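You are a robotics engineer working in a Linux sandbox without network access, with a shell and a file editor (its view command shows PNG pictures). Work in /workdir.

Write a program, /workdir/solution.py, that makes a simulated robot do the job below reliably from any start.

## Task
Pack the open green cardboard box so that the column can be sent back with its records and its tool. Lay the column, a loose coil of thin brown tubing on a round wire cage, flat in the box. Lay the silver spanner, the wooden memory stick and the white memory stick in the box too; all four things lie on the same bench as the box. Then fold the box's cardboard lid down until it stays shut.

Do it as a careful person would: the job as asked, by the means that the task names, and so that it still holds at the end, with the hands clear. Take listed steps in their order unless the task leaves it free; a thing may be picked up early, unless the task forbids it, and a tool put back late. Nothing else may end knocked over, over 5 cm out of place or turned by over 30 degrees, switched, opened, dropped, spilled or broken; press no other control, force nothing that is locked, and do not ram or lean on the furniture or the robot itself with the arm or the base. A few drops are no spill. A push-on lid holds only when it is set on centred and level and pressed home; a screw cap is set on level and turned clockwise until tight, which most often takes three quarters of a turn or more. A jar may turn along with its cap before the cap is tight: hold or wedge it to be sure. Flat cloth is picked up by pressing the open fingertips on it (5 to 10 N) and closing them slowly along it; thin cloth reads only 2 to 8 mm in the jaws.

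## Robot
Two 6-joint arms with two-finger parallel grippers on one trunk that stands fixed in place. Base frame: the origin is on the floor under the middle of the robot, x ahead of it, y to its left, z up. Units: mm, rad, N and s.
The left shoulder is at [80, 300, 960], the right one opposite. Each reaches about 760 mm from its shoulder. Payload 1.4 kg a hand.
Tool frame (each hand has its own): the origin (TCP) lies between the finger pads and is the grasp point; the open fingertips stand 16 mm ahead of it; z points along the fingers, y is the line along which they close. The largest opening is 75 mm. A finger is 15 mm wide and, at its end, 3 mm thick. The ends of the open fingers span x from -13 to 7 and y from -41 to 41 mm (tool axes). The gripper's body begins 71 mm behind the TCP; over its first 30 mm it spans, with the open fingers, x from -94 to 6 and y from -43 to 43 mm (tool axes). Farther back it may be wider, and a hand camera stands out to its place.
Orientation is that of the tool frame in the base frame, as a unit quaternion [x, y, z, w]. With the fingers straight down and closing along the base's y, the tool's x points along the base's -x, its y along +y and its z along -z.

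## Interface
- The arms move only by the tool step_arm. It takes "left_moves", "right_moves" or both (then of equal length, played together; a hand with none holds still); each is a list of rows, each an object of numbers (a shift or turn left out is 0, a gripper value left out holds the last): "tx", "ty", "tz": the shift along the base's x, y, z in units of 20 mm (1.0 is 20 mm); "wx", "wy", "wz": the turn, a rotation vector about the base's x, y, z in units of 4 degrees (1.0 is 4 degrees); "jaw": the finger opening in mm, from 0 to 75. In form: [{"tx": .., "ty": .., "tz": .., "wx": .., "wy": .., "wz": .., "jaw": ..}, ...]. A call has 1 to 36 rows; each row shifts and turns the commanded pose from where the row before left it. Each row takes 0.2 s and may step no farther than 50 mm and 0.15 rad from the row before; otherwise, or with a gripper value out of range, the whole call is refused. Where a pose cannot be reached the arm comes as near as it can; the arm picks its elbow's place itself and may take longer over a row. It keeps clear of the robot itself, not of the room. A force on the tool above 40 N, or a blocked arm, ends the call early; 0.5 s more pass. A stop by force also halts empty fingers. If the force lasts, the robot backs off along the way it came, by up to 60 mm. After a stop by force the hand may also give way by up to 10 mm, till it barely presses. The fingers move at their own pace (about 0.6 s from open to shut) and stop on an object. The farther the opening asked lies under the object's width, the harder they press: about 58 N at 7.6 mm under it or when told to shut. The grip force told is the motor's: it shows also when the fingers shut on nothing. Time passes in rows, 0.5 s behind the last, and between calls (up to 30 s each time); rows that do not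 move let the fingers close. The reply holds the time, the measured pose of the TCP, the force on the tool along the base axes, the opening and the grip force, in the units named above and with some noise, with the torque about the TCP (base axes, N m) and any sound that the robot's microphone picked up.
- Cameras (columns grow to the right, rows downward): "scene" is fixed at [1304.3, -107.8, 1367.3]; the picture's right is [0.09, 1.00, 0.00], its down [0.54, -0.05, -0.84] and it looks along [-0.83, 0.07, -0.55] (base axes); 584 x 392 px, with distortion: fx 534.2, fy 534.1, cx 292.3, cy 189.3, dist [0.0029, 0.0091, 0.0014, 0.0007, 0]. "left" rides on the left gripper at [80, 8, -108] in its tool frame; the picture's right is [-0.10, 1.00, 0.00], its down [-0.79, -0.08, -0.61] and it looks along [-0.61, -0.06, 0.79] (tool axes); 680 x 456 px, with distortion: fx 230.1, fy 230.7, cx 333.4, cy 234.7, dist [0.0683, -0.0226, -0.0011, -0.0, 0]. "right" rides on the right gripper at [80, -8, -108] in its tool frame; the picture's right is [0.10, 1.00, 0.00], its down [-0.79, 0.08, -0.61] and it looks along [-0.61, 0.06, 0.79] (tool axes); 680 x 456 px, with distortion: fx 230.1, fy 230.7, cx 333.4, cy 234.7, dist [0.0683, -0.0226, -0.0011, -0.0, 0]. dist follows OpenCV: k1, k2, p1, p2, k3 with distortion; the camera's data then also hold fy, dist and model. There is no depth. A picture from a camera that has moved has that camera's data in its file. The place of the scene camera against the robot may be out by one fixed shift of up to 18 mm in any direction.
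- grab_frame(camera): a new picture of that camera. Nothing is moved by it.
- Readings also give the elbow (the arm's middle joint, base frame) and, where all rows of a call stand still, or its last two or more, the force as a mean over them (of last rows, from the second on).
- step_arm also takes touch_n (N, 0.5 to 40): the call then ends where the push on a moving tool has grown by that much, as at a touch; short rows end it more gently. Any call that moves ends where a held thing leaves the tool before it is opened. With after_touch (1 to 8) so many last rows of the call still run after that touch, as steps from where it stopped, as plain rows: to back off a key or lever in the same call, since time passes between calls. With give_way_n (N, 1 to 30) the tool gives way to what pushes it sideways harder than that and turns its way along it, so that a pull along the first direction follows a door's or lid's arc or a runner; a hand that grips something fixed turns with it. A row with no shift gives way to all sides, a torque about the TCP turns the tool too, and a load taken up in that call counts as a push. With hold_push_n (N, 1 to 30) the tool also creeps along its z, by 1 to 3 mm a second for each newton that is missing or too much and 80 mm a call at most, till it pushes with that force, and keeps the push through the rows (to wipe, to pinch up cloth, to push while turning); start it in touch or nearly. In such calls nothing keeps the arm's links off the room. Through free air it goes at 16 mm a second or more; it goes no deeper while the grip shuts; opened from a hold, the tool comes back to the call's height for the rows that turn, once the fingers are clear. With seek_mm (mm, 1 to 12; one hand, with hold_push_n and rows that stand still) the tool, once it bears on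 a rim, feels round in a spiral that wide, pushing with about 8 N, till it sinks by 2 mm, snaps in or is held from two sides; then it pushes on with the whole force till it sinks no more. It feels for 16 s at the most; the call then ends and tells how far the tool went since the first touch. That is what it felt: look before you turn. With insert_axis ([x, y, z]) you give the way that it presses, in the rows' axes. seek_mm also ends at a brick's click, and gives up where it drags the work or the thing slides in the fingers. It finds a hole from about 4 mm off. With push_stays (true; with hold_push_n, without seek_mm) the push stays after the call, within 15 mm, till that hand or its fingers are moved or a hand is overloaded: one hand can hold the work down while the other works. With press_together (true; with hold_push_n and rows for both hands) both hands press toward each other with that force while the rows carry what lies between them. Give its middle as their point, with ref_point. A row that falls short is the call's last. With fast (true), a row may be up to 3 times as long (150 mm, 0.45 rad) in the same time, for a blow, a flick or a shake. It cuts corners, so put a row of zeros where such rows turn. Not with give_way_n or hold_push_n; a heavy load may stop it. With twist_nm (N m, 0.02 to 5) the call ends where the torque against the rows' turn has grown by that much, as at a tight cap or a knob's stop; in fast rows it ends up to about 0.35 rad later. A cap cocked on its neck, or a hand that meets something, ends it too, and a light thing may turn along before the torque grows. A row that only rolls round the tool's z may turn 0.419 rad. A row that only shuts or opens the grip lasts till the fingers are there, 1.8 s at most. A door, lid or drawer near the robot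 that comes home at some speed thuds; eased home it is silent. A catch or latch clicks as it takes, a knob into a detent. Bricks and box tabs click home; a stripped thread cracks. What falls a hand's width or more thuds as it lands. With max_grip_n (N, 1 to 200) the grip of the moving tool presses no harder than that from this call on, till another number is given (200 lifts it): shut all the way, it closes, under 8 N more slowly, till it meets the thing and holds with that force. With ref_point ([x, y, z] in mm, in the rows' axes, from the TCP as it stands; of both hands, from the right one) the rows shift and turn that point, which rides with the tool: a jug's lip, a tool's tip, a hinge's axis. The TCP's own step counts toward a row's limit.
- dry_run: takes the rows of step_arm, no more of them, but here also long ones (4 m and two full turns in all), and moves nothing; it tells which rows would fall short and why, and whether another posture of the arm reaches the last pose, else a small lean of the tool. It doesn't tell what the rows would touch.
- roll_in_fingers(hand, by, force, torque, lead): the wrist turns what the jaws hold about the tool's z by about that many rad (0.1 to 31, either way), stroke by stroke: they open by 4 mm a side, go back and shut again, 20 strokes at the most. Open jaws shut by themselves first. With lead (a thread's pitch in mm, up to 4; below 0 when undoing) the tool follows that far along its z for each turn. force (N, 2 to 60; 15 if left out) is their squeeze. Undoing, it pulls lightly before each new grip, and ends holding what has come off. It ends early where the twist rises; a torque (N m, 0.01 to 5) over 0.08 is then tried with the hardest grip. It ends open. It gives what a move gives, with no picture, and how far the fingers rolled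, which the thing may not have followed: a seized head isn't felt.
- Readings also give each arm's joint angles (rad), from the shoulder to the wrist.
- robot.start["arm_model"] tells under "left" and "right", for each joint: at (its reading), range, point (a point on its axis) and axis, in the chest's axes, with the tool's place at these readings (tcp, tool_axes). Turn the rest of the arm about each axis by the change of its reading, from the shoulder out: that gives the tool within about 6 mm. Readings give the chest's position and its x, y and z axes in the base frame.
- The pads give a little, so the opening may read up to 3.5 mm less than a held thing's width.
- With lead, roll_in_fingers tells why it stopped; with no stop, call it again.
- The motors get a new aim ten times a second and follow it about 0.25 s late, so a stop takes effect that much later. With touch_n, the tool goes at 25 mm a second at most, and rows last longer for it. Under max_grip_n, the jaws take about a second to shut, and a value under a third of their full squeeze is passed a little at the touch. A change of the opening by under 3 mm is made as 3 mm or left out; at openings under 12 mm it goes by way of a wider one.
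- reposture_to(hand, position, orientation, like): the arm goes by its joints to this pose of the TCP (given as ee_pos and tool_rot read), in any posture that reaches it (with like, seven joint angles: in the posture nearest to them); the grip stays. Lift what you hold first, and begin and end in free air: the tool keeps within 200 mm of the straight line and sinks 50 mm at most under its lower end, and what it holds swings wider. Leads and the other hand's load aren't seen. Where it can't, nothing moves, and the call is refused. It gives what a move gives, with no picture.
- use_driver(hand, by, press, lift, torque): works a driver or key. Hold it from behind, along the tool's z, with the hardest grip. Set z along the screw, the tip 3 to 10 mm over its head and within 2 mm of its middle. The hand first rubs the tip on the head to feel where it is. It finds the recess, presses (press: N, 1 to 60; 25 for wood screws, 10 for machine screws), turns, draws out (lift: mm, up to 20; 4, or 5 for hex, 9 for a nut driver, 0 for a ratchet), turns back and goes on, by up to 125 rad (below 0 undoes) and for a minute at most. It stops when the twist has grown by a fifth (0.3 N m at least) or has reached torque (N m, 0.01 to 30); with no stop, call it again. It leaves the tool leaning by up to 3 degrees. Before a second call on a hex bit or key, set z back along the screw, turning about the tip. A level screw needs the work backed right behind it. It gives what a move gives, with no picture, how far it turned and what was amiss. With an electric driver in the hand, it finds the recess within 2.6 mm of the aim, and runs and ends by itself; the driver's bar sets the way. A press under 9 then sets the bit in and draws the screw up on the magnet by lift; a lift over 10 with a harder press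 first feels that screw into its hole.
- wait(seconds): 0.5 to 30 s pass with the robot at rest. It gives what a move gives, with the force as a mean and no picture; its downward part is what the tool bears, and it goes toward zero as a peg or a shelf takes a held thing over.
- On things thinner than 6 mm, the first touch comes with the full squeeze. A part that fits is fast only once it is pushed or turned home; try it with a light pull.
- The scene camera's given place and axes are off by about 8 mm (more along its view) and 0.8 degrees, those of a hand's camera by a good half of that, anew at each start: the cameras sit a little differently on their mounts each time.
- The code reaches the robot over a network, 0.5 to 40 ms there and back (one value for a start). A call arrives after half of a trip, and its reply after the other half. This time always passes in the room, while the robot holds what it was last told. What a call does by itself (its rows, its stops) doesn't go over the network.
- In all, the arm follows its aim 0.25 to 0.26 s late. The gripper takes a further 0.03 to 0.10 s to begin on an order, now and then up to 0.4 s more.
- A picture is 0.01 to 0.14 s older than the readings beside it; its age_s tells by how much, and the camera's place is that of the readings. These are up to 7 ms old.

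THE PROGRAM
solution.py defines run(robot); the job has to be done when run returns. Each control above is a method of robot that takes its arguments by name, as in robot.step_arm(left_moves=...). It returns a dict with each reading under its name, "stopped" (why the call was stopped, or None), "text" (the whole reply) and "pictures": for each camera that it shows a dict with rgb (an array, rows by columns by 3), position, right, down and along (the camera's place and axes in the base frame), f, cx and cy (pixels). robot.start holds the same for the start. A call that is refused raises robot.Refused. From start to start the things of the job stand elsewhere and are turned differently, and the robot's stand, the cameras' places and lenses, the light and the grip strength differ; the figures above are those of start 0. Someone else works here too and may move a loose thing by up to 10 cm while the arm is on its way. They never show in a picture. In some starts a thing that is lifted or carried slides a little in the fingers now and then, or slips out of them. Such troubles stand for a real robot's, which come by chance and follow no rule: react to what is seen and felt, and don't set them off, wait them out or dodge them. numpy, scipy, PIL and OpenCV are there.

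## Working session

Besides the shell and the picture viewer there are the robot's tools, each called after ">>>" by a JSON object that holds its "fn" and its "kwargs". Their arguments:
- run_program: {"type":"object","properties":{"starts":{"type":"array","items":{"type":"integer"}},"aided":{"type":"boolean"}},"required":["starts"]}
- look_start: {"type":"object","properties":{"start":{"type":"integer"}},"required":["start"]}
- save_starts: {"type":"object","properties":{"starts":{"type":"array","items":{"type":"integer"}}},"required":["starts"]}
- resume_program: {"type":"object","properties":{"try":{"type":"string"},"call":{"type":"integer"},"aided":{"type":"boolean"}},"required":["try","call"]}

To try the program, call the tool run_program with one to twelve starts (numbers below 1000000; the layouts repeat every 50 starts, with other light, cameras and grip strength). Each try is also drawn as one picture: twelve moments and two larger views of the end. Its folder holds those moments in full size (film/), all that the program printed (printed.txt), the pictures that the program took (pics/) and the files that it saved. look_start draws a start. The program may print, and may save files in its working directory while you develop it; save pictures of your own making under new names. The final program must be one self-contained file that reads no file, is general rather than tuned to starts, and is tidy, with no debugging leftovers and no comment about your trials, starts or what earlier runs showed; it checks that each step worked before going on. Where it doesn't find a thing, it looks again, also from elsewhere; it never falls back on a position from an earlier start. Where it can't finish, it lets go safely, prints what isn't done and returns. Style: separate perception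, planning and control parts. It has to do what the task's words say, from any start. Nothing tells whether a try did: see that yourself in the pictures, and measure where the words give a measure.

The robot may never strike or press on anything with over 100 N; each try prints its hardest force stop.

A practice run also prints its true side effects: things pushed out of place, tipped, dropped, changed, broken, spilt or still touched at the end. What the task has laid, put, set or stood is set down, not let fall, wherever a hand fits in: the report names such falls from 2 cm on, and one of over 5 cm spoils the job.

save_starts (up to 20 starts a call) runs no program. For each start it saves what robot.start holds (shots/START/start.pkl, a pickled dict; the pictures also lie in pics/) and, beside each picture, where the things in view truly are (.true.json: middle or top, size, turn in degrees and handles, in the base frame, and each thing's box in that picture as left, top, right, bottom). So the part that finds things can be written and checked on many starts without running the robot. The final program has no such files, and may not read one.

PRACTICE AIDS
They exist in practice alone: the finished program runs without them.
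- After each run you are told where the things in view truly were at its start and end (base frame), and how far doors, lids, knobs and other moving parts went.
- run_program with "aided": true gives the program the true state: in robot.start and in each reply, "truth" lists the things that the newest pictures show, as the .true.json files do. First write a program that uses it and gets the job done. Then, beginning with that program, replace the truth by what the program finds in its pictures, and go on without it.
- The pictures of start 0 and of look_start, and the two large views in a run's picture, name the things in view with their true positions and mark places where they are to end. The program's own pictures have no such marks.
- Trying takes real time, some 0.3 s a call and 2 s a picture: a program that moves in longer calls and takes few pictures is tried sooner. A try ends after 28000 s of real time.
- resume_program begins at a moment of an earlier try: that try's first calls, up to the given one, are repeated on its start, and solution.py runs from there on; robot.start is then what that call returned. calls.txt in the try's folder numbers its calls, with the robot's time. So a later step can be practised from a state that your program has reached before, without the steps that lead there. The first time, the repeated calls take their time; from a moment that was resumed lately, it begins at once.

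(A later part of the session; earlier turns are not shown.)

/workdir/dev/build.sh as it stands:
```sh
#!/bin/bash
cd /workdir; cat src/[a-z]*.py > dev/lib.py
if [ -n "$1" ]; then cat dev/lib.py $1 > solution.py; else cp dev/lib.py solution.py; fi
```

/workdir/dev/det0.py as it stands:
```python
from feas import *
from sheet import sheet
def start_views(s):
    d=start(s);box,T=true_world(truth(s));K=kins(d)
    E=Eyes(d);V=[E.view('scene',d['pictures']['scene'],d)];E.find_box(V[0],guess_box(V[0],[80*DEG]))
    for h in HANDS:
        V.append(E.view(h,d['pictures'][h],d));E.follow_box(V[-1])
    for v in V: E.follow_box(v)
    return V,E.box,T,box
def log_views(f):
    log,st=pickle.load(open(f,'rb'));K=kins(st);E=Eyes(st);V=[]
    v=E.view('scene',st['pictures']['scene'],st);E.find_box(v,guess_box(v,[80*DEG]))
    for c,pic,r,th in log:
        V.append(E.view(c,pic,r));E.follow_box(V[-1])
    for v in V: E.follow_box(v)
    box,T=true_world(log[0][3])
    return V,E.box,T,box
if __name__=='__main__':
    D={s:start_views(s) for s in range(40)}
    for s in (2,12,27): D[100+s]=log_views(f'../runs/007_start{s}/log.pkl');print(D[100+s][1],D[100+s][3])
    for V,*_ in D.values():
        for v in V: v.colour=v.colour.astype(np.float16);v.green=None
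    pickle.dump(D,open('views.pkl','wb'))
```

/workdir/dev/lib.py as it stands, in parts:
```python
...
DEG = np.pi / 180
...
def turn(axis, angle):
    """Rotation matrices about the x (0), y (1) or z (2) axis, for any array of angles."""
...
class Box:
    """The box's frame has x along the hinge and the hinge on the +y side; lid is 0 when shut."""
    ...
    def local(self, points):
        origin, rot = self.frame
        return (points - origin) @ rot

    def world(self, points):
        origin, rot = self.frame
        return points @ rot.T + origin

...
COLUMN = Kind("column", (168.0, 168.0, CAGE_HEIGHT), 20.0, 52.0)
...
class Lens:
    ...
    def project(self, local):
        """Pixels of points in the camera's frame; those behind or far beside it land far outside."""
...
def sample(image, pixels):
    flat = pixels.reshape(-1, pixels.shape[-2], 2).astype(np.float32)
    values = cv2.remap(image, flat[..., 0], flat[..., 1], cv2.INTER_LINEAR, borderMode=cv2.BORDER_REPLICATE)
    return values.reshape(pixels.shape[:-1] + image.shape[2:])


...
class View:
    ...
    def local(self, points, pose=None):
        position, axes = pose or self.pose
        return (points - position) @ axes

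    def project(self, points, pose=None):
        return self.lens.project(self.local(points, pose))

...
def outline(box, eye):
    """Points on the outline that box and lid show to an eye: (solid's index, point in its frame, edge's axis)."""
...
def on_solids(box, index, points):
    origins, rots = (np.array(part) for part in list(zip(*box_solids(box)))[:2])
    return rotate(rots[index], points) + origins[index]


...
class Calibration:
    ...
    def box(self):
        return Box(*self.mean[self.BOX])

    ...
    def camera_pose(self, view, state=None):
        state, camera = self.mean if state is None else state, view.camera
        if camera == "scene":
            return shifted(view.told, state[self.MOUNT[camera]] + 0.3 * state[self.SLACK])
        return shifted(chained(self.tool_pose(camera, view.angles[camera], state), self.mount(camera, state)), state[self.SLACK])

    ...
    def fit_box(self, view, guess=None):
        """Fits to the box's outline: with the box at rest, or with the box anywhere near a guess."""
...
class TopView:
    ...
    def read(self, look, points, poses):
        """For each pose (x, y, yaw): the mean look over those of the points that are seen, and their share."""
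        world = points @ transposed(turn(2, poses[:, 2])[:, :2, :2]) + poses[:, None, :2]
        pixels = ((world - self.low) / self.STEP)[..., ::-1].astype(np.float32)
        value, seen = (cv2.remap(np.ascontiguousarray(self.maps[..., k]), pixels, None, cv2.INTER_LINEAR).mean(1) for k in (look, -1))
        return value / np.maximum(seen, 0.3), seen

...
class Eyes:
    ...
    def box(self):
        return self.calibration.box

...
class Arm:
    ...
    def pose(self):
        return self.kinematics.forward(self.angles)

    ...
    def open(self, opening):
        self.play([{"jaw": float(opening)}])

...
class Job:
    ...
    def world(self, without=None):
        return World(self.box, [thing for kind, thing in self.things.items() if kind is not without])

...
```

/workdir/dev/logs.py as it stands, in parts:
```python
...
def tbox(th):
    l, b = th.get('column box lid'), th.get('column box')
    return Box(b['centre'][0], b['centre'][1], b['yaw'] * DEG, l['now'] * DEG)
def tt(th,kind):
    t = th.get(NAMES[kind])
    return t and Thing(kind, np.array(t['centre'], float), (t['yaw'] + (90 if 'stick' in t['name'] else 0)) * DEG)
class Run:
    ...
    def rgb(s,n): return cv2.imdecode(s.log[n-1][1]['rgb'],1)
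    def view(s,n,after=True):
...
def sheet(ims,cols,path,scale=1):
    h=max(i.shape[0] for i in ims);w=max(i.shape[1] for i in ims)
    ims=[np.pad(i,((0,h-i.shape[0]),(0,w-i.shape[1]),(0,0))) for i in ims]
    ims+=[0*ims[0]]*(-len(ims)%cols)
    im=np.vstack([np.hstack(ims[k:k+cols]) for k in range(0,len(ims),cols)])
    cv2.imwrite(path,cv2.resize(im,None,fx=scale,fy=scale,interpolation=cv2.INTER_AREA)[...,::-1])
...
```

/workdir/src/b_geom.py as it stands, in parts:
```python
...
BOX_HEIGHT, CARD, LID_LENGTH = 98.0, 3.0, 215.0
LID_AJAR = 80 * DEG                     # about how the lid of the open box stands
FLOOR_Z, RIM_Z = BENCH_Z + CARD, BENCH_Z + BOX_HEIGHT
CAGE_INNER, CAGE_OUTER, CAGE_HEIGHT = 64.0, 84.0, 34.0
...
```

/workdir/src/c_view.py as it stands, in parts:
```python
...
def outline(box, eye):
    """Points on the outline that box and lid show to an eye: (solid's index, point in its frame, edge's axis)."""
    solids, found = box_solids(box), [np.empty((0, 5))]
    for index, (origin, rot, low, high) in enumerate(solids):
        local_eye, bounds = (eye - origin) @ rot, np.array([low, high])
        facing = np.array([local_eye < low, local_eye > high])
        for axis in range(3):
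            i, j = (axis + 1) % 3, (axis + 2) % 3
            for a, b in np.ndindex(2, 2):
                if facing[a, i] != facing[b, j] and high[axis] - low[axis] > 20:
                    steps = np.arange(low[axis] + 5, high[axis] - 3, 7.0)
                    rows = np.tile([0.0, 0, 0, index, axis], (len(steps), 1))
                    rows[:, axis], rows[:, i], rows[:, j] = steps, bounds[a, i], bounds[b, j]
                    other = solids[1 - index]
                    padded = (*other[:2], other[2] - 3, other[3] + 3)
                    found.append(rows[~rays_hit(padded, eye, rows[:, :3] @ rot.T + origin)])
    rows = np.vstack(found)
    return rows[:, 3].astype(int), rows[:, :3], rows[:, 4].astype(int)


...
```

```bash
cd /workdir; cat src/i_stage.py src/j_look.py src/k_control.py; cat dev/dbg.py dev/logs.py
```

```text
# ======================================================================================
# Planning: where the box has to stand, and how to slide it there
# ======================================================================================

SLIDE_OPENING = 56.0
FREE_BENCH = 480.0, 730.0               # the least x of the box's centre, and the most x that it may newly cover


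def between(first, last, share):
    return Box(*(a + share * (b - a) for a, b in zip(astuple(first), astuple(last))))


def wall_pose(box, choice):
    """Choices (wall, place along it, flip, pitch) as tool poses with the top of a wall between the fingers."""
    wall, place, flip, pitch = np.moveaxis(choice, -1, 0)
    wall, half = np.round(wall), BOX_HALF - CARD / 2
    x, y = np.where(wall, wall, place) * half[0], np.where(wall, place, -1) * half[1]
    heading = box.yaw + np.pi / 2 * wall + np.pi * (flip < 0)
    return box.world(np.stack([x, y, 0 * x + RIM_Z - 10], -1)), tool_rotation(heading, pitch)


def plan_slide(kinematics, world, goal, rng):
    """A grip on a wall or on the lid (a pose in the box's frame) by which the hand can slide the box to the goal; and its cost."""
    boxes = [between(world.box, replace(goal, lid=world.box.lid), share) for share in np.linspace(0, 1, 4)]

    def best(pose_of, low, high):
        def cost(choice):
            steps = [(World(box, []), pose_of(box, choice), SLIDE_OPENING, 20, 20) for box in boxes]
            return steps_cost(kinematics, steps, (steps[0][1][0][:, 2] - RIM_Z + 10) / 25)

        choice, least = refine(cost, rng.uniform(low, high, (1500, len(low))), low, high, rng, rounds=6)
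        return chained(inverted(world.box.frame), pose_of(world.box, choice)), least

    return min(best(wall_pose, [-1.49, -0.85, -1, -25 * DEG], [1.49, 0.85, 1, 65 * DEG]),
               best(lid_pose, [-1, 18, -np.pi, -1, 0, 0], [1, 18, np.pi, 1, 0, 0]), key=lambda pair: pair[1])


def free_place(world, wanted):
    """The place nearest to the wanted one to which the box can slide without meeting anything, or None."""
    edge = np.linspace(-1, 1, 13)
    rim = np.vstack([corners(edge, (-1, 1), [0]), corners((-1, 1), edge, [0])]) * [*BOX_HALF, 1] + (BENCH_Z + 3) * UP
    shares = np.linspace(0.1, 1, 10)
    shifts = corners(np.arange(-150, 41, 10), np.arange(-100, 101, 10), [0])
    swept = np.array([between(world.box, wanted, share).world(rim) for share in shares])
    swept = swept + shifts[:, None, None] * shares[:, None, None]
    new = outside(*np.moveaxis(np.abs(world.box.local(swept)[..., :2]) - BOX_HALF, -1, 0)) > 5
    blocked = (new & (swept[..., 0] > FREE_BENCH[1])).any((1, 2)) | (wanted.x + shifts[:, 0] < min(FREE_BENCH[0], world.box.x))
    for thing in world.things:
        if not world.box.holds(thing.centre):
            gaps, now = thing_distance(thing, swept).min(2), thing_distance(thing, world.box.world(rim)).min()
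            blocked |= (gaps.min(1) < min(16, now - 3)) | (gaps[:, -1] < min(50, now))
    free = shifts[~blocked]
    if not len(free):
        return None
    x, y, _ = free[np.argmin(np.linalg.norm(free, axis=1))]
    return replace(wanted, x=wanted.x + x, y=wanted.y + y)


def moved_world(world, box):
    """The world after the box has been slid, with what is in it."""
    def moved(thing):
        return Thing(thing.kind, box.world(world.box.local(thing.centre)), thing.yaw + box.yaw - world.box.yaw)

    return replace(world, box=box, things=[moved(thing) if world.box.holds(thing.centre) else thing for thing in world.things])


def stands(world):
    """Ways in which the box could stand and the effort of getting it so, roughly the least first."""
    box = world.box
    lids = [(box.lid, 0), (LID_WIDE, 4)] if box.lid < LID_WIDE - 8 * DEG else [(box.lid, 0)]
    for lid, effort in lids:
        yield replace(box, lid=lid), effort
    for angle, nearer in ((20, 0), (-20, 0), (0, 60), (35, 20), (-35, 20), (55, 40), (-55, 40), (35, 90), (-35, 90)):
        place = free_place(world, replace(box, x=box.x - nearer, yaw=box.yaw + angle * DEG))
        for lid, effort in lids if place else ():
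            yield replace(place, lid=lid), effort + 6 + abs(angle) / 12 + np.hypot(place.x - box.x, place.y - box.y) / 40


def slide_cost(arms, world, goal, rng):
    if (goal.x, goal.y, goal.yaw) == (world.box.x, world.box.y, world.box.yaw):
        return 0
    return min(plan_slide(kinematics, World(replace(world.box, lid=goal.lid), []), goal, rng)[1] for kinematics in arms.values())


@dataclass
class Stage:
    box: Box
    hand: str
    slot: tuple
    cost: float


def plan_stage(arms, world, thing, slots, rng):
    """The best stand of the box, hand and slot for laying a thing; slots maps each to a cost that it brings later."""
    others = replace(world, things=[other for other in world.things if other.kind is not thing.kind])
    reach = {hand: best_grasps(kinematics, others, thing, rng)[1] for hand, kinematics in arms.items()}
    hands = [hand for hand in arms if reach[hand] < min(reach.values()) + 8]
    best = None
    for box, effort in stands(world):
        for hand in hands:
            for slot, later in slots.items():
                if best is None or effort + later + reach[hand] < best.cost - 1:
                    cost = effort + later + plan_transfer(arms[hand], moved_world(others, box), thing, rng, slot).cost
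                    if best is None or cost < best.cost:
                        stage = Stage(box, hand, slot, cost + 0.6 * slide_cost(arms, world, box, rng))
                        best = stage if best is None or stage.cost < best.cost else best
        if best.cost - min(slots.values()) - min(reach.values()) < 11:
            break
    return best


def column_slots(arms, world, rng):
    """Both ends of the box as slots for the column, each with the cost of laying the spanner beside it."""
    slots = dict.fromkeys(((-1, -0.5), (0.5, 1)), 0)
    things = {thing.kind: thing for thing in world.things}
    if SPANNER in things and not world.box.holds(things[SPANNER].centre):
        for slot in slots:
            centre = world.box.world(np.array([np.mean(slot) * (BOX_HALF[0] - CAGE_OUTER), 0, FLOOR_Z + CAGE_HEIGHT / 2]))
            later = replace(world, things=list({**things, COLUMN: Thing(COLUMN, centre)}.values()))
            slots[slot] = plan_stage(arms, later, things[SPANNER], {None: 0}, rng).cost
    return slots


# ======================================================================================
# Planning: where to look from
# ======================================================================================

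def plan_look(body, mount, points, distance, steepness, near, earlier, rng):
    """Angles from which the hand's camera has points in plain view, from about a distance and steeply enough.

    They are like the near angles and unlike the earlier ones."""
    kin = body.kinematics

    def cost(q):
        tool = kin.forward(q)
        eye, axes = chained(tool, mount)
        local = (points - eye[:, None]) @ axes
        x, y = np.moveaxis(np.arctan2(local[..., :2], local[..., 2:]), -1, 0)
        total = 150 * np.mean(np.maximum(np.abs(x) - 0.8, 0) ** 2 + np.maximum(np.abs(y + 0.3) - 0.35, 0) ** 2, 1)
        total += (4 * np.linalg.norm(local.mean(1), axis=1) / distance - 4) ** 2 + sweep(q - near) / 150
        total += 60 * np.maximum(steepness - np.arcsin(unit(eye - points.mean(0))[:, 2]), 0) ** 2 + shortfall(-tool[1][:, 2, 2], 0.4)
        total += 20 * np.mean(np.any([rays_hit(solid, eye[:, None], points, 1) for solid in card_solids(body.world.box)], 0), 1)
        total += sum(10 * np.exp(-np.sum((q - other) ** 2, 1) / 0.6) for other in earlier)
        worth = total <= np.percentile(total, 30)
        total[worth] += 3 * shortfall(body.clearance(q[worth]), 50)
        return total + 100 * ~worth

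    low, high = kin.low + 0.2, kin.high - 0.2
    low[0], high[0] = -1.3, 1.3
    samples = np.vstack([rng.uniform(low, high, (5000, 6)), np.clip(near + rng.normal(size=(1000, 6)) * 0.3, low, high)])
    return refine(cost, samples, low, high, rng, rounds=10)[0]


# ======================================================================================
# Control
# ======================================================================================

TRAIL = np.array([0.15, 0.8, 0.45, 0.33, 0.3, 0.3]) * DEG       # how far a moving joint trails its aim
ROW_KEYS, ROW_UNITS = ("tx", "ty", "tz", "wx", "wy", "wz"), np.repeat([20.0, 4 * DEG], 3)
SLOW, FAST = 6.0, 28.0                                          # mm a row


class Setback(Exception):
    """A step did not work; it may at another try."""


class Link:
    """The robot and its latest reading."""

    def __init__(self, robot):
        self.robot, self.reading = robot, robot.start

    def picture(self, camera):
        return self.robot.grab_frame(camera=camera)["pictures"][camera]

    def step(self, hand, rows, **options):
        """Plays rows; gives the reason why they were stopped, or None."""
        try:
            self.reading = self.robot.step_arm(**{hand + "_moves": rows}, **options)
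        except self.robot.Refused as refusal:
            raise Setback(f"a move was refused: {refusal}") from refusal
        return self.reading["stopped"]


class Arm:
    """Moves one arm along paths of true joint angles, and makes up for the lag of its soft joints."""

    def __init__(self, hand, link, calibration):
        self.hand, self.link, self.calibration = hand, link, calibration
        self.nominal = calibration.nominal[hand]
        self.start_anew()

    def start_anew(self):
        self.aim = read_pose(self.link.reading, self.hand)      # the pose that the robot has been told
        self.wanted = self.read_angles                          # the read angles that this is meant to bring
        self.way, self.bias = np.zeros(6), np.zeros(6)          # each joint's last direction, and its lasting error

    @property
    def read_angles(self):
        return self.nominal.inverse(*read_pose(self.link.reading, self.hand))[0]

    @property
    def angles(self):
        return self.read_angles + self.calibration.offsets(self.hand)

    @property
    def kinematics(self):
        return self.calibration.kinematics(self.hand)

    @property
    def pose(self):
        return self.kinematics.forward(self.angles)

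    @property
    def goal(self):
        return self.wanted + self.calibration.offsets(self.hand)

    @property
    def jaw(self):
        return self.link.reading[self.hand + "_gripper_width"]

    @property
    def miss(self):
        """From where the TCP should be to where it is."""
        return self.nominal.forward(self.read_angles)[0] - self.nominal.forward(self.wanted)[0]

    def play(self, rows, **options):
        stopped = self.link.step(self.hand, rows, **options)
        if stopped:
            self.start_anew()
            raise Setback(f"the {self.hand} arm was {stopped}")

    def send(self, path, jaws=None):
        """One call, with a row for each of the path's points."""
        rows, aim = [], self.aim
        for k, q in enumerate(path - self.calibration.offsets(self.hand)):
            self.way, self.wanted = np.clip(self.way + (q - self.wanted) / TRAIL, -1, 1), q
            lead = np.clip(q + self.way * TRAIL + self.bias, self.nominal.low + 0.01, self.nominal.high - 0.01)
            p, rot = self.nominal.forward(lead)
            rows.append(dict(zip(ROW_KEYS, (np.r_[p - aim[0], log_rot(rot @ aim[1].T)] / ROW_UNITS).tolist())))
            aim = p, rot
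            if jaws is not None:
                rows[-1]["jaw"] = float(jaws[k])
        self.play(rows)
        self.aim = aim

    def correct(self):
        self.bias = np.clip(self.bias + 0.6 * (self.wanted - self.read_angles), -2 * DEG, 2 * DEG)

    def follow(self, path, pace, jaws=None, correcting=True):
        """Follows a path at a pace given for each point; the slower it goes, the more often it is corrected."""
        path = np.vstack([self.goal, path])
        pace = np.broadcast_to(pace, len(path) - 1)
        p, rot = self.kinematics.forward(path)
        turns = np.linalg.norm(log_rot(rot[1:] @ transposed(rot[:-1])), axis=1)
        time = np.r_[0, np.cumsum(np.maximum(np.linalg.norm(np.diff(p, axis=0), axis=1) / pace, turns / np.minimum(pace / 160, 0.1)) + 1e-6)]
        at = np.linspace(0, time[-1], int(time[-1]) + 2)[1:]
        points = np.column_stack([np.interp(at, time, joint) for joint in path.T])
        calls = np.cumsum(1 / np.interp(np.interp(at, time[1:], pace), (SLOW, 14, 22), (3, 5, 34))).astype(int)
        for call in np.unique(calls):
            self.send(points[calls == call], None if jaws is None else np.interp(at[calls == call], time[1:], jaws))
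            if correcting:
                self.correct()

    def glide(self, pose, pace=SLOW, correcting=True):
        """Moves the TCP along a straight line."""
        p, rot = self.kinematics.forward(self.goal)
        shares = np.linspace(0, 1, 21)[1:, None]
        path, room = self.kinematics.solve(p + shares * (pose[0] - p), exp_rot(shares * log_rot(pose[1] @ rot.T)) @ rot)
        if room.min() < -0.03:
            raise Setback(f"a place is out of the {self.hand} arm's reach")
        self.follow(path, pace, correcting=correcting)

    def settle(self, within=2.0):
        for _ in range(4):
            if np.linalg.norm(self.miss) > within:
                self.send(self.goal[None])
                self.correct()

    def touch_down(self, pose, beyond):
        """Comes to a pose at which the hand or its load meets the ground, and leans on that a little."""
        self.glide((pose[0] + 7 * way_out(pose[1]), pose[1]))
        self.settle()
        self.glide(pose, 4, correcting=False)
        self.glide((pose[0] - beyond * UP, pose[1]), 4, correcting=False)

    def open(self, opening):
        self.play([{"jaw": float(opening)}])

    def grip(self, force):
        self.play([{"jaw": 0.0}], max_grip_n=force)




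# ---- development tracing
import pickle, time, traceback
np.set_printoptions(precision=1, suppress=True, linewidth=220)
NAMES = {COLUMN: 'capillary column', SPANNER: '10 mm spanner', WOODEN_STICK: 'wooden memory stick', WHITE_STICK: 'white memory stick'}
D = type('D', (), dict(th={}, job=None, log=[], npic=0, ncall=0, fresh=set()))
def note(r):
    for t in r.get('truth') or []:
        n = t['name'] + ('T' if 'top' in t else ''); D.th[n] = t
def tbox():
    l, b = D.th.get('column box lid'), D.th.get('column box')
    if l is None or b is None: return None
    return Box(b['centre'][0], b['centre'][1], b['yaw'] * DEG, l['now'] * DEG)
def tt(kind):
    t = D.th.get(NAMES[kind])
    return t and Thing(kind, np.array(t['centre'], float), (t['yaw'] + (90 if 'stick' in t['name'] else 0)) * DEG)
def P(*a): print(f"[{D.job.link.reading['t']:5.0f} c{D.ncall} p{D.npic}]", *a, file=open('trace.txt', 'a'))
def _picture(self, camera):
    r = self.robot.grab_frame(camera=camera); note(r); D.npic += 1; D.ncall += 1
    D.log.append((camera, r['pictures'][camera], {k: v for k, v in self.reading.items() if k not in ('pictures', 'text', 'truth', 'arm_model')},
                  dict(D.th), D.job.eyes.calibration.mean.copy(), D.job.eyes.calibration.cov.copy(), dict(D.job.loads), dict(D.job.things)))
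    return r['pictures'][camera]
Link.picture = _picture
_step = Link.step
def step(self, hand, rows, **o):
    D.ncall += 1
    s = _step(self, hand, rows, **o)
    if self.reading.get('heard'): P('HEARD', self.reading['heard'])
    if 'short' in self.reading['text']: P('SHORT', [l for l in self.reading['text'].split('\n') if 'short' in l])
    return s
Link.step = step
_settle = Eyes.settle
def settle(self, view, fit):
    ok = _settle(self, view, fit); b, t = self.box, tbox()
    e = '' if t is None else np.array([b.x - t.x, b.y - t.y, wrap(b.yaw - t.yaw) / DEG, (b.lid - t.lid) / DEG])
    x = '' if view.camera == 'scene' else f'off {self.calibration.offsets(view.camera) / DEG} doubt {self.calibration.doubt(view.camera, view.angles[view.camera]):.1f}'
    if view.camera != 'scene' or not ok or fit.surprise > 12: P(f'   fit {view.camera} {"ok " if ok else "BAD"} n{fit.count} {fit.share:.2f} s{fit.surprise:.0f} err', e, x)
    return ok
Eyes.settle = settle
_find_thing = find_thing
def find_thing(kind, views, box, area, known, rng):
    th, sc = _find_thing(kind, views, box, area, known, rng); t, tb = tt(kind), tbox(); e = ''
    if th is not None and t is not None and tb is not None:
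        e = f'err {(th.centre - box.world(tb.local(t.centre)))[:2]} yaw {wrap(th.yaw - t.yaw) / DEG * (kind is not COLUMN):.0f}'
    P(f'   spot {kind.name} {[v.camera[0] for v in views]} {sc:.2f}', None if th is None else th.centre[:2], e)
    return th, sc
_is_there = is_there
def is_there(thing, views, box, rng):
    sc = [TopView(v, box, around(thing.centre, 50 + thing.kind.size[0] / 2), BENCH_Z + TEMPLATES[thing.kind].height).best_near(thing.kind, np.array([*thing.centre[:2], thing.yaw]), np.random.default_rng(0))[1] for v in (views, views[:1], views[1:])]
    r = _is_there(thing, views, box, rng); P('   is_there', r, np.round(sc, 2).tolist()); return r
def traced(cls, name, after=None):
    f = getattr(cls, name)
    def g(self, *a, **k):
        if not after: P(name, *[x.name if isinstance(x, Kind) else (np.array([x.x, x.y, x.yaw / DEG, x.lid / DEG]) if isinstance(x, Box) else x) for x in a if not isinstance(x, (np.ndarray, list))])
        r = f(self, *a, **k)
        if after: P('  ', name, after(self))
        return r
    setattr(cls, name, g)
for n in ('survey', 'pack', 'pick', 'lay', 'slide_box', 'swing_lid', 'recover', 'shut_lid'): traced(Job, n)
def st(a): return f"{a.hand} p {a.pose[0]} miss {a.miss} F {a.link.reading[a.hand + '_ft_force']} jaw {a.jaw}"
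for n in ('touch_down', 'grip', 'open', 'settle'): traced(Arm, n, st)
_travel = Job.travel
def travel(self, hand, goal, jaw=None, halt=False):
    t0 = self.link.reading['t']; _travel(self, hand, goal, jaw, halt); a = self.arms[hand]
    P(f'   travel {st(a)} clear {self.body(hand, a.jaw).clearance(a.angles):.0f} {self.link.reading["t"] - t0:.0f}s')
Job.travel = travel
_pt = plan_transfer
_ps = plan_stage
def show(name, fmt):
    f = globals()[name]
    def g(*a, **k):
        import sys
        r = f(*a, **k)
        if sys._getframe(1).f_code.co_name in ('pack', 'plan_pick', 'lay', 'slide_box', 'swing_lid', '<dictcomp>'): P('  ', name, fmt(r))
        return r
    globals()[name] = g
show('plan_transfer', lambda r: f'{r.grasp_cost:.0f}+{r.lay_cost:.0f} grasp {r.grasp[:3] / DEG} {r.grasp[3]:.2f} lay {r.lay[:2]} {r.lay[2:] / DEG}')
show('plan_stage', lambda r: f'{r.hand} {r.slot} {r.cost:.0f}')
show('plan_slide', lambda r: f'{r[1]:.0f} {r[0][0]}')
show('plan_swing', lambda r: f'{r[1]:.0f} {np.round(r[0], 2).tolist()}')
show('plan_lay', lambda r: f'{r[:2]} {r[2:] / DEG}')
_Job_init = Job.__init__
_persist = Job.persist
_sb = Setback.__init__
Setback.__init__ = lambda self, m: (P('SETBACK', m), _sb(self, m))[1]
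def init(self, robot):
    note(robot.start); _Job_init(self, robot); D.job = self
Job.__init__ = init
_run = run
def run(robot):
    t0 = time.time()
    try: _run(robot)
    except Exception: P(traceback.format_exc()); print('CRASH', traceback.format_exc()[-300:])
    for e in D.log: e[1]['rgb'] = cv2.imencode('.png', np.ascontiguousarray(e[1]['rgb']))[1]
    def plain(o): return {(k.name if isinstance(k, Kind) else k): ((v.kind.name, v.hold) if isinstance(v, Load) else (v.centre, v.yaw)) for k, v in o.items()}
    pickle.dump(([(*e[:6], plain(e[6]), plain(e[7])) for e in D.log], robot.start), open('log.pkl', 'wb'))
    P(f'real {time.time() - t0:.0f}s cpu {time.process_time():.0f}s')
from lib import *
import pickle,glob,sys
NAMES = {COLUMN: 'capillary column', SPANNER: '10 mm spanner', WOODEN_STICK: 'wooden memory stick', WHITE_STICK: 'white memory stick'}
BYNAME={k.name:k for k in KINDS}
def tbox(th):
    l, b = th.get('column box lid'), th.get('column box')
    return Box(b['centre'][0], b['centre'][1], b['yaw'] * DEG, l['now'] * DEG)
def tt(th,kind):
    t = th.get(NAMES[kind])
    return t and Thing(kind, np.array(t['centre'], float), (t['yaw'] + (90 if 'stick' in t['name'] else 0)) * DEG)
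class Run:
    def __init__(s,name):
        s.dir=glob.glob(f'/workdir/runs/{name}*')[0];s.log,s.start=pickle.load(open(s.dir+'/log.pkl','rb'))
    def rgb(s,n): return cv2.imdecode(s.log[n-1][1]['rgb'],1)
    def view(s,n,after=True):
        cam,pic,reading,th,mean,cov,loads,things=s.log[n-1]
        if after and n<len(s.log): mean,cov=s.log[n][4:6]
        E=Eyes(s.start);E.calibration.mean,E.calibration.cov=mean.copy(),cov.copy();E.mount_known=set(HANDS);E.box_known=True
        for c,p,*_ in s.log[:n]:
            if c==cam and ('white' not in p):
                p['white']=bench_colour(dict(p,rgb=cv2.imdecode(p['rgb'],1)))
            if c==cam and p['white'] is not None: E.whites[cam]=p['white']
        L={h:Load(BYNAME[k],hold,None,None).balls for h,(k,hold) in loads.items()}
        s.E,s.th,s.things=E,th,{BYNAME[k]:Thing(BYNAME[k],*v) for k,v in things.items()}
        return E.view(cam,dict(pic,rgb=s.rgb(n)),reading,L)
def sheet(ims,cols,path,scale=1):
    h=max(i.shape[0] for i in ims);w=max(i.shape[1] for i in ims)
    ims=[np.pad(i,((0,h-i.shape[0]),(0,w-i.shape[1]),(0,0))) for i in ims]
    ims+=[0*ims[0]]*(-len(ims)%cols)
    im=np.vstack([np.hstack(ims[k:k+cols]) for k in range(0,len(ims),cols)])
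    cv2.imwrite(path,cv2.resize(im,None,fx=scale,fy=scale,interpolation=cv2.INTER_AREA)[...,::-1])
if __name__=='__main__':
    r=Run(sys.argv[1]);ims=[]
    for n in sys.argv[2:]:
        im=r.rgb(int(n)).copy();cv2.putText(im,n,(5,20),0,.7,(255,255,0),2);ims.append(im)
    sheet(ims,2 if len(ims)<=4 else 3,'/workdir/view/s.png',1 if len(ims)<=4 else .75)
```

```bash
cd /workdir; grep -n -A60 'shut_lid' runs/012_start13/trace.txt | cut -c1-200 | head -70
```

```text
185:[  341 c246 p80] shut_lid
186-[  341 c247 p81] swing_lid 0.13962634015954636
187-[  341 c247 p81]    plan_swing 4 [-0.41, -0.51, 21.03, -0.37, -0.54, -0.27, 37.07, -0.52, 17.2, 0.54, -0.37, 0.3, 28.3]
188-[  341 c247 p81]    plan_swing 2 [0.99, 0.39, 23.66, -3.05, 0.07, 0.01, 17.18, 0.39, 14.6, -3.6, 0.0, 0.0, 14.74]
189-[  346 c249 p81]    travel right p [ 448.5 -111.9 1034.3] miss [-2.2  0.2  4.7] F [4.2, 1.6, -2.4] jaw 21.1 clear 16 6s
190-[  346 c251 p83]    fit right BAD n36 0.44 s8 err [1.5 0.1 0.5 0. ] off [-0.2  0.3  0.2  1.4  0.9 -1.4] doubt 1.9
191-[  347 c252 p83]    travel right p [ 448.9 -112.4 1034.1] miss [-1.4 -0.5  4.5] F [-1.4, 0.4, -1.8] jaw 17.1 clear 16 1s
192-[  363 c265 p83]    settle right p [671.2 -99.1 873.7] miss [ 1.1  0.6 -1.1] F [-5.3, -0.8, 4.1] jaw 13.9
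193-[  366 c268 p83] HEARD thud
194-[  372 c271 p84]    travel right p [ 337.4 -449.7  972.4] miss [-2.6  0.3  2.4] F [5.2, -2.4, 1.3] jaw 75.0 clear 104 6s
195-[  372 c272 p85] SETBACK the lid stands ajar
196-[  372 c272 p85] recover
197:[  372 c272 p85] shut_lid
198-[  372 c273 p86] swing_lid 0.13962634015954636
199-[  372 c273 p86]    plan_swing 5 [-0.63, -0.4, 25.56, -0.35, -0.54, -0.26, 50.6, -0.39, 17.43, 0.69, -0.39, -0.02, 29.83]
200-[  372 c273 p86]    plan_swing 2 [1.0, 0.51, 19.24, -3.05, 0.09, 0.02, 18.28, 0.51, 11.97, -3.42, 0.0, 0.0, 14.85]
201-[  379 c274 p86]    travel right p [ 450.3 -118.  1005.8] miss [-2.1 -0.8 -2.6] F [1.7, -0.5, 2.6] jaw 18.0 clear 20 6s
202-[  379 c276 p88]    fit right BAD n0 0.00 s0 err [ 1.9 -0.3  0.6 98.9] off [-0.2  0.3  0.2  1.4  0.9 -1.4] doubt 1.9
203-[  380 c277 p88]    travel right p [ 450.6 -118.2 1004.7] miss [-1.8 -1.  -3.7] F [-2.1, -0.2, 0.1] jaw 18.0 clear 21 1s
204-[  394 c289 p88]    settle right p [ 647.9 -100.6  871. ] miss [-0.2 -0.7 -0.7] F [-7.0, 0.5, 4.0] jaw 14.9
205-[  403 c295 p89]    travel right p [ 337.3 -449.3  969.9] miss [-2.7  0.7 -0.2] F [0.9, 0.7, -0.8] jaw 75.0 clear 104 6s
206-[  403 c296 p90] SETBACK the lid stands ajar
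207-[  403 c296 p90] recover
208:[  403 c296 p90] shut_lid
209-[  403 c297 p91] swing_lid 0.13962634015954636
210-[  403 c297 p91]    plan_swing 5 [-0.48, -0.44, 25.53, -0.31, -0.55, -0.4, 51.9, -0.46, 14.49, 0.62, -0.36, -0.02, 28.36]
211-[  403 c297 p91]    plan_swing 2 [0.49, 0.4, 27.64, -2.99, 0.17, 0.2, 23.0, 0.39, 18.15, -3.6, 0.01, -0.0, 15.22]
212-[  409 c298 p91]    travel right p [ 446.2 -109.2 1028.1] miss [-0.2 -2.1  1.8] F [2.7, -1.1, 1.4] jaw 22.0 clear 14 6s
213-[  409 c300 p93]    fit right BAD n1 0.01 s0 err [ 1.8 -0.6  0.4 98.9] off [-0.2  0.3  0.2  1.4  0.9 -1.4] doubt 1.9
214-[  410 c301 p93]    travel right p [ 446.3 -108.6 1028.2] miss [-0.1 -1.5  1.9] F [1.8, -1.1, 1.1] jaw 22.0 clear 14 1s
215-[  426 c315 p93]    settle right p [669.  -96.7 873.8] miss [ 0.9 -0.1 -0.8] F [-3.7, -0.8, 3.0] jaw 16.1
216-[  436 c321 p94]    travel right p [ 337.4 -450.8  971.2] miss [-2.6 -0.8  1.1] F [3.8, -1.2, 0.6] jaw 75.0 clear 104 6s
217-[  436 c322 p95] SETBACK the lid stands ajar
218-[  436 c322 p95] recover
219:[  436 c322 p95] shut_lid
220-[  436 c323 p96] swing_lid 0.13962634015954636
221-[  436 c323 p96]    plan_swing 10 [-0.32, -0.44, 18.43, -0.06, -0.68, -0.77, 54.27, -0.47, 12.41, 0.65, -0.15, 0.61, 33.37]
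222-[  436 c323 p96]    plan_swing 2 [0.83, 0.45, 19.36, -3.03, 0.11, 0.2, 19.89, 0.46, 14.29, -3.45, 0.0, 0.0, 15.06]
223-[  442 c324 p96]    travel right p [ 448.7 -117.6 1024.5] miss [-0.5 -1.2  4.1] F [0.4, 0.3, 2.3] jaw 20.1 clear 21 6s
224-[  442 c326 p98]    fit right BAD n0 0.00 s0 err [ 1.7 -0.5  0.4 98.9] off [-0.2  0.3  0.2  1.4  0.9 -1.4] doubt 1.9
225-[  443 c327 p98]    travel right p [ 448.7 -117.  1023.2] miss [-0.5 -0.6  2.9] F [0.1, -1.0, 2.7] jaw 20.1 clear 21 1s
226-[  458 c340 p98]    settle right p [656.  -99.  871.4] miss [-0.3  0.  -1.5] F [-6.6, 0.2, 4.5] jaw 13.9
227-[  468 c346 p99]    travel right p [ 338.1 -450.5  971.4] miss [-1.9 -0.4  1.3] F [4.6, -1.7, 2.3] jaw 74.7 clear 104 6s
228-[  468 c347 p100] SETBACK the lid stands ajar
229-[  468 c347 p100] recover
230:[  468 c347 p100] shut_lid
231-[  468 c348 p101] swing_lid 0.13962634015954636
232-[  468 c348 p101]    plan_swing 4 [-0.95, -0.53, 24.16, -0.3, -0.6, -0.26, 42.6, -0.51, 16.82, 0.53, -0.31, 0.37, 28.11]
233-[  468 c348 p101]    plan_swing 2 [0.31, 0.46, 22.11, -3.02, 0.1, 0.1, 18.89, 0.44, 10.51, -3.42, -0.0, 0.02, 15.18]
234-[  474 c349 p101]    travel right p [ 448.7 -116.6 1020.5] miss [-1.3 -2.8  3.7] F [3.1, -0.2, 2.1] jaw 19.8 clear 20 6s
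235-[  474 c351 p103]    fit right BAD n0 0.00 s0 err [ 2.5  0.1  0.3 98.9] off [-0.1  0.3  0.2  1.4  0.9 -1.4] doubt 1.9
236-[  475 c352 p103]    travel right p [ 447.7 -113.5 1018.3] miss [-2.3  0.3  1.5] F [-2.0, -2.3, 1.2] jaw 19.8 clear 17 1s
237-[  491 c367 p103]    settle right p [ 664.  -104.8  874.2] miss [ 1.7 -0.4  0.3] F [2.7, 0.1, 0.1] jaw 16.7
238-[  501 c373 p104]    travel right p [ 335.1 -447.4  970.9] miss [-4.9  2.6  0.8] F [0.7, 0.4, -1.1] jaw 75.0 clear 104 6s
239-[  501 c374 p105] SETBACK the lid stands ajar
240-[  501 c374 p105] recover
241:[  501 c374 p105] shut_lid
242-[  501 c375 p106] swing_lid 0.13962634015954636
243-[  501 c375 p106]    plan_swing 4 [-0.24, -0.52, 23.14, -0.2, -0.63, -0.15, 41.57, -0.51, 13.47, 0.55, -0.28, 0.11, 23.27]
244-[  501 c375 p106]    plan_swing 2 [0.06, 0.44, 13.04, -2.97, 0.21, 0.06, 19.66, 0.46, 13.02, -3.59, -0.0, -0.0, 14.84]
245-[  506 c376 p106]    travel right p [ 440.5 -122.6 1032. ] miss [-0.4 -2.2  0.4] F [3.2, -1.6, -0.9] jaw 20.1 clear 28 6s
246-[  506 c378 p108]    fit right BAD n0 0.00 s0 err [ 2.4  0.1  0.2 98.9] off [-0.1  0.3  0.2  1.4  0.9 -1.4] doubt 1.9
247-[  508 c379 p108]    travel right p [ 440.  -121.8 1032.2] miss [-0.8 -1.5  0.6] F [-1.5, -0.7, -0.1] jaw 20.1 clear 27 1s
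248-[  523 c392 p108]    settle right p [ 656.2 -101.1  872.3] miss [ 0.1 -0.3 -0.7] F [-2.2, -1.0, 1.9] jaw 13.9
249-[  533 c398 p109]    travel right p [ 339.7 -448.8  971.8] miss [-0.4  1.3  1.8] F [6.2, -2.9, 2.5] jaw 75.0 clear 104 6s
250-[  533 c399 p110] SETBACK the lid stands ajar
251-[  533 c399 p110] recover
252-[  533 c399 p110] real 754s cpu 111s
```

```bash
cd /workdir/dev; ./build.sh dev/dbg.py; cat > x1.py <<'E'
from logs import *
ims=[]
for name,n in (('012_start13',81),('012_start13',84),('012_start4',None)):
    r=Run(name)
    if n is None:
        import re
        t=open(r.dir+'/trace.txt').read(); n=int(re.search(r'p(\d+)\] SETBACK the lid',t).group(1))-1
    v=r.view(n,after=False);cal=r.E.calibration;b=cal.box
    print(name,n,v.camera,b,v.pose[0])
    im=r.rgb(n).copy()
    for lid,col in ((0,(255,0,0)),(98*DEG,(0,0,255))):
        f=cal.fit_box(v,replace(b,lid=lid));print(lid/DEG,f.count,f.share,f.surprise,f.state[cal.BOX][3]/DEG)
        bb=Box(*f.state[cal.BOX]);v.pose=cal.camera_pose(v,f.state)
        i,p,a=outline(bb,v.pose[0]);px=v.project(on_solids(bb,i,p))
        im2=cv2.resize(im,None,fx=2,fy=2)
        for q in px: cv2.circle(im2,tuple((q*2+.5).astype(int).tolist()),1,col,-1)
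        c=(px.mean(0)*2).astype(int);ims.append(im2[max(c[1]-170,0):c[1]+170,max(c[0]-220,0):c[0]+220])
sheet(ims,2,'/workdir/view/s.png')
E
OMP_NUM_THREADS=1 python x1.py
```

```text
012_start13 81 scene Box(x=np.float64(612.6062076378847), y=np.float64(48.10737095264412), yaw=np.float64(1.440292939372148), lid=np.float64(1.7273351836180575)) [ 629.39480893  895.83764322 1933.92938342]
0.0 56 1.0 0.008622652758320356 -0.004998561702267347
98.0 169 0.9086021505376344 0.01816805766222776 98.96187539238039
012_start13 84 scene Box(x=np.float64(612.5486725978826), y=np.float64(48.128080978299835), yaw=np.float64(1.4393980214739712), lid=np.float64(1.7280737086220568)) [ 629.47245496  895.87908815 1933.76099577]
0.0 56 1.0 0.00539820602911156 -0.00329980472316157
98.0 127 0.7514792899408284 0.44627183493036016 97.99068490306206
012_start4 83 scene Box(x=np.float64(536.1562100109525), y=np.float64(32.3833142316929), yaw=np.float64(0.5753564076399345), lid=np.float64(1.3394418386066933)) [ 998.15598194  401.67028979 1582.59889199]
0.0 56 1.0 0.00042906667782250865 -0.00041719882198867995
98.0 135 0.6053811659192825 1.2620528945547504 86.5363250292404
```

View /workdir/view/s.png

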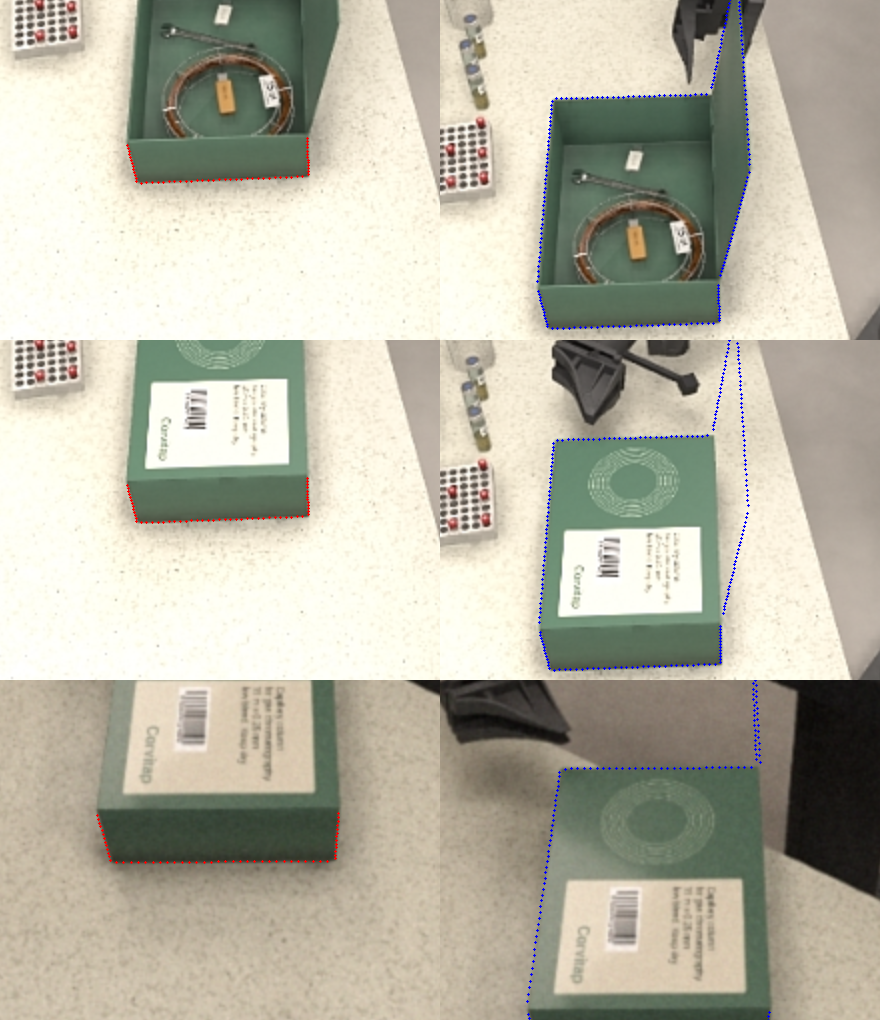

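```bash
cd /workdir; python - <<'E'
import re
p='src/c_view.py';s=open(p).read()
s=s.replace("""                    other = solids[1 - index]
                    padded = (*other[:2], other[2] - 3, other[3] + 3)
""","""                    other, pad = solids[1 - index], -0.5 if index and box.lid < LID_NEARLY_SHUT else 3
                    padded = (*other[:2], other[2] - pad, other[3] + pad)
""")
open(p,'w').write(s)
p='src/b_geom.py';s=open(p).read()
s=s.replace("""LID_AJAR = 80 * DEG                     # about how the lid of the open box stands
""","""LID_AJAR, LID_NEARLY_SHUT = 80 * DEG, 10 * DEG      # the lid of the open box stands at about the first
""")
open(p,'w').write(s)
E
dev/build.sh dev/dbg.py; cd dev; OMP_NUM_THREADS=1 python x1.py; ls; sed -n 1,40p det1.py; ls ../runs | tail -30
```

```text
012_start13 81 scene Box(x=np.float64(612.6062076378847), y=np.float64(48.10737095264412), yaw=np.float64(1.440292939372148), lid=np.float64(1.7273351836180575)) [ 629.39480893  895.83764322 1933.92938342]
0.0 123 0.7321428571428571 0.017213035628470152 -0.6450307707295871
98.0 169 0.9086021505376344 0.01816805766222776 98.96187539238039
012_start13 84 scene Box(x=np.float64(612.5486725978826), y=np.float64(48.128080978299835), yaw=np.float64(1.4393980214739712), lid=np.float64(1.7280737086220568)) [ 629.47245496  895.87908815 1933.76099577]
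0.0 169 0.9941176470588236 0.08876925332584597 0.6375912089399498
98.0 127 0.7514792899408284 0.44627183493036016 97.99068490306206
012_start4 83 scene Box(x=np.float64(536.1562100109525), y=np.float64(32.3833142316929), yaw=np.float64(0.5753564076399345), lid=np.float64(1.3394418386066933)) [ 998.15598194  401.67028979 1582.59889199]
0.0 168 0.9882352941176471 0.07085290698659594 0.40361986475329603
98.0 135 0.6053811659192825 1.2620528945547504 86.5363250292404
build.sh
cal1.py
cal2.py
cal3.py
cal4.py
camerr.py
col1.py
crop1.py
dbg.py
det0.py
det1.py
det2.py
exp2.py
exp3.py
exp4.py
exp5.py
exp_base.py
feas.py
feas2.py
feas3.py
feas4.py
feas5.py
feas6.out
feas6.py
fr1.py
fr2.py
kin0.py
lib.py
logs.py
ov1.py
ov2.py
sheet.py
t1.py
t2.py
t3.py
t4.py
t5.py
t6.py
t7.py
truth.py
views.pkl
x1.py
from det0 import *
from multiprocessing import Pool
import lib
np.set_printoptions(precision=0,suppress=True,linewidth=200)
D=pickle.load(open('views.pkl','rb'))
for k in KINDS: lib.TEMPLATES[k]=replace(TEMPLATES[k],threshold=-9)
def job(s):
    V,box,T,tb=D[s];rng=np.random.default_rng(0);t0=time.time();o=f'{s:2d}'
    for v in V:v.colour=v.colour.astype(np.float32)
    if len(sys.argv)>1:V=V[:1]
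    known=[]
    for k in (COLUMN,WOODEN_STICK,SPANNER,WHITE_STICK):
        t,sc=find_thing(k,V,box,BENCH_AREA,known,rng)
        tr=[x for kk,x in T.items() if kk==k][0];c=box.world(tb.local(tr.centre))
        e=np.linalg.norm((t.centre-c)[:2]);known.append(Thing(k,c,tr.yaw))
        t2,sc2=find_thing(k,V,box,BENCH_AREA,known,rng)
        o+=f' | {sc:.2f} ({sc2:5.2f}) e{e:3.0f} a{wrap(t.yaw-tr.yaw)/DEG*(k is not COLUMN):4.0f}'+(' !' if e>15 else '  ')
    return o+f' {time.time()-t0:.1f}'
with Pool(2) as p:
    for o in p.imap(job,range(40)): print(o,flush=True)
003_start0
004_start35
005_start35
006_start35
007_start12
007_start2
007_start27
008_start12
008_start27
009_start0
010_start0
011_start0
012_start0
012_start13
012_start3
012_start4
```

```bash
cd /workdir/dev; cat > x2.py <<'E'
from logs import *
import re
ims=[]
for name in ('011_start0','012_start0','012_start13','012_start3','012_start4','008_start12','008_start27'):
    try: r=Run(name)
    except Exception as e: print(name,e); continue
    t=open(r.dir+'/trace.txt').read()
    for n in [int(x) for x in re.findall(r"p(\d+)\]    spot column \['[lr]'\]",t)][:4]:
        try: v=r.view(n)
        except Exception as e: print(name,n,e); continue
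        th=tt(r.th,COLUMN);tb=tbox(r.th);b=r.E.box
        c=b.world(tb.local(th.centre));yaw=th.yaw+b.yaw-tb.yaw
        g=np.stack(np.meshgrid(np.arange(-100,100,1.),np.arange(100,-100,-1.)),-1)
        P=np.dstack([g,0*g[...,0]+17])@turn(2,yaw).T+c
        im=(sample(v.colour,v.project(P))*190).clip(0,255).astype(np.uint8)
        for rad in (64,84): cv2.circle(im,(100,100),rad,(0,0,255),1)
        cv2.putText(im,f'{name[4:]} {n}',(2,12),0,.4,(255,0,0));ims.append(im)
sheet(ims,6,'/workdir/view/s.png',1)
E
OMP_NUM_THREADS=1 python x2.py
```

```text
Traceback (most recent call last):
  File "/workdir/dev/x2.py", line 7, in <module>
    t=open(r.dir+'/trace.txt').read()
      ~~~~^^^^^^^^^^^^^^^^^^^^
FileNotFoundError: [Errno 2] No such file or directory: '/workdir/runs/008_start12/trace.txt'
```

View /workdir/view/s.png

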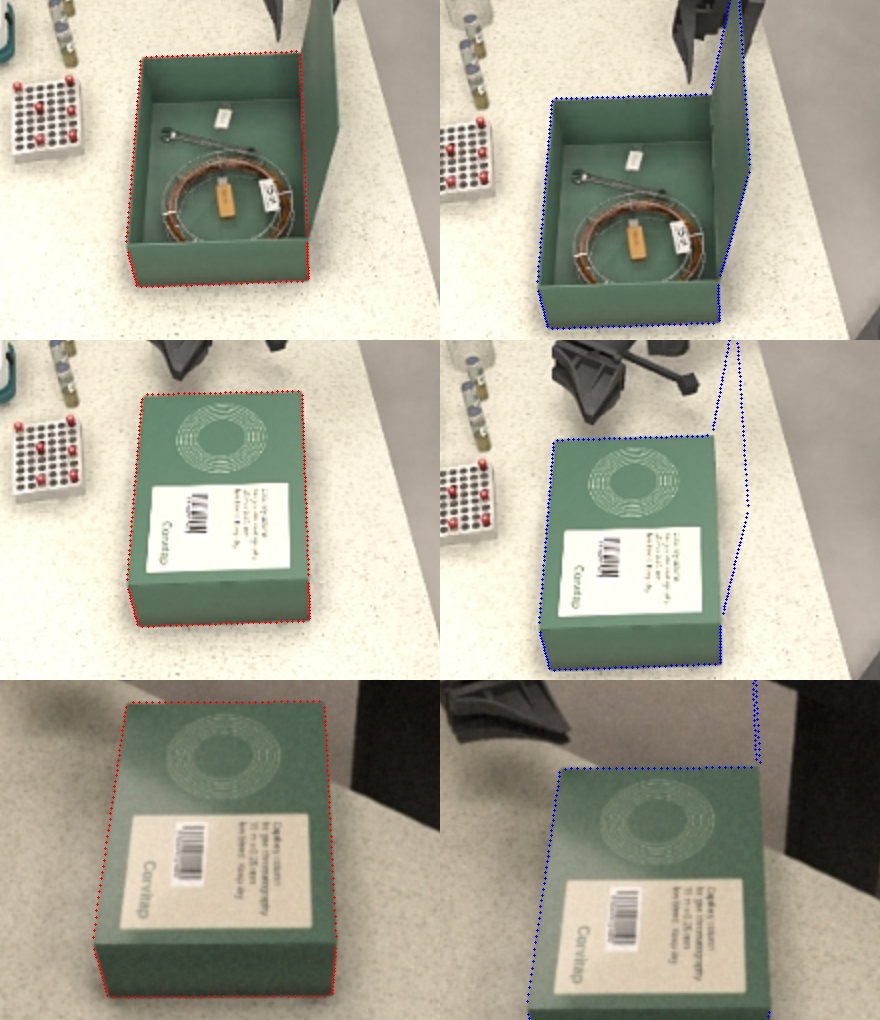

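```bash
cd /workdir/dev; sed -i "s/,'008_start12','008_start27'//" x2.py; OMP_NUM_THREADS=1 python x2.py
```

```text
(no output)
```

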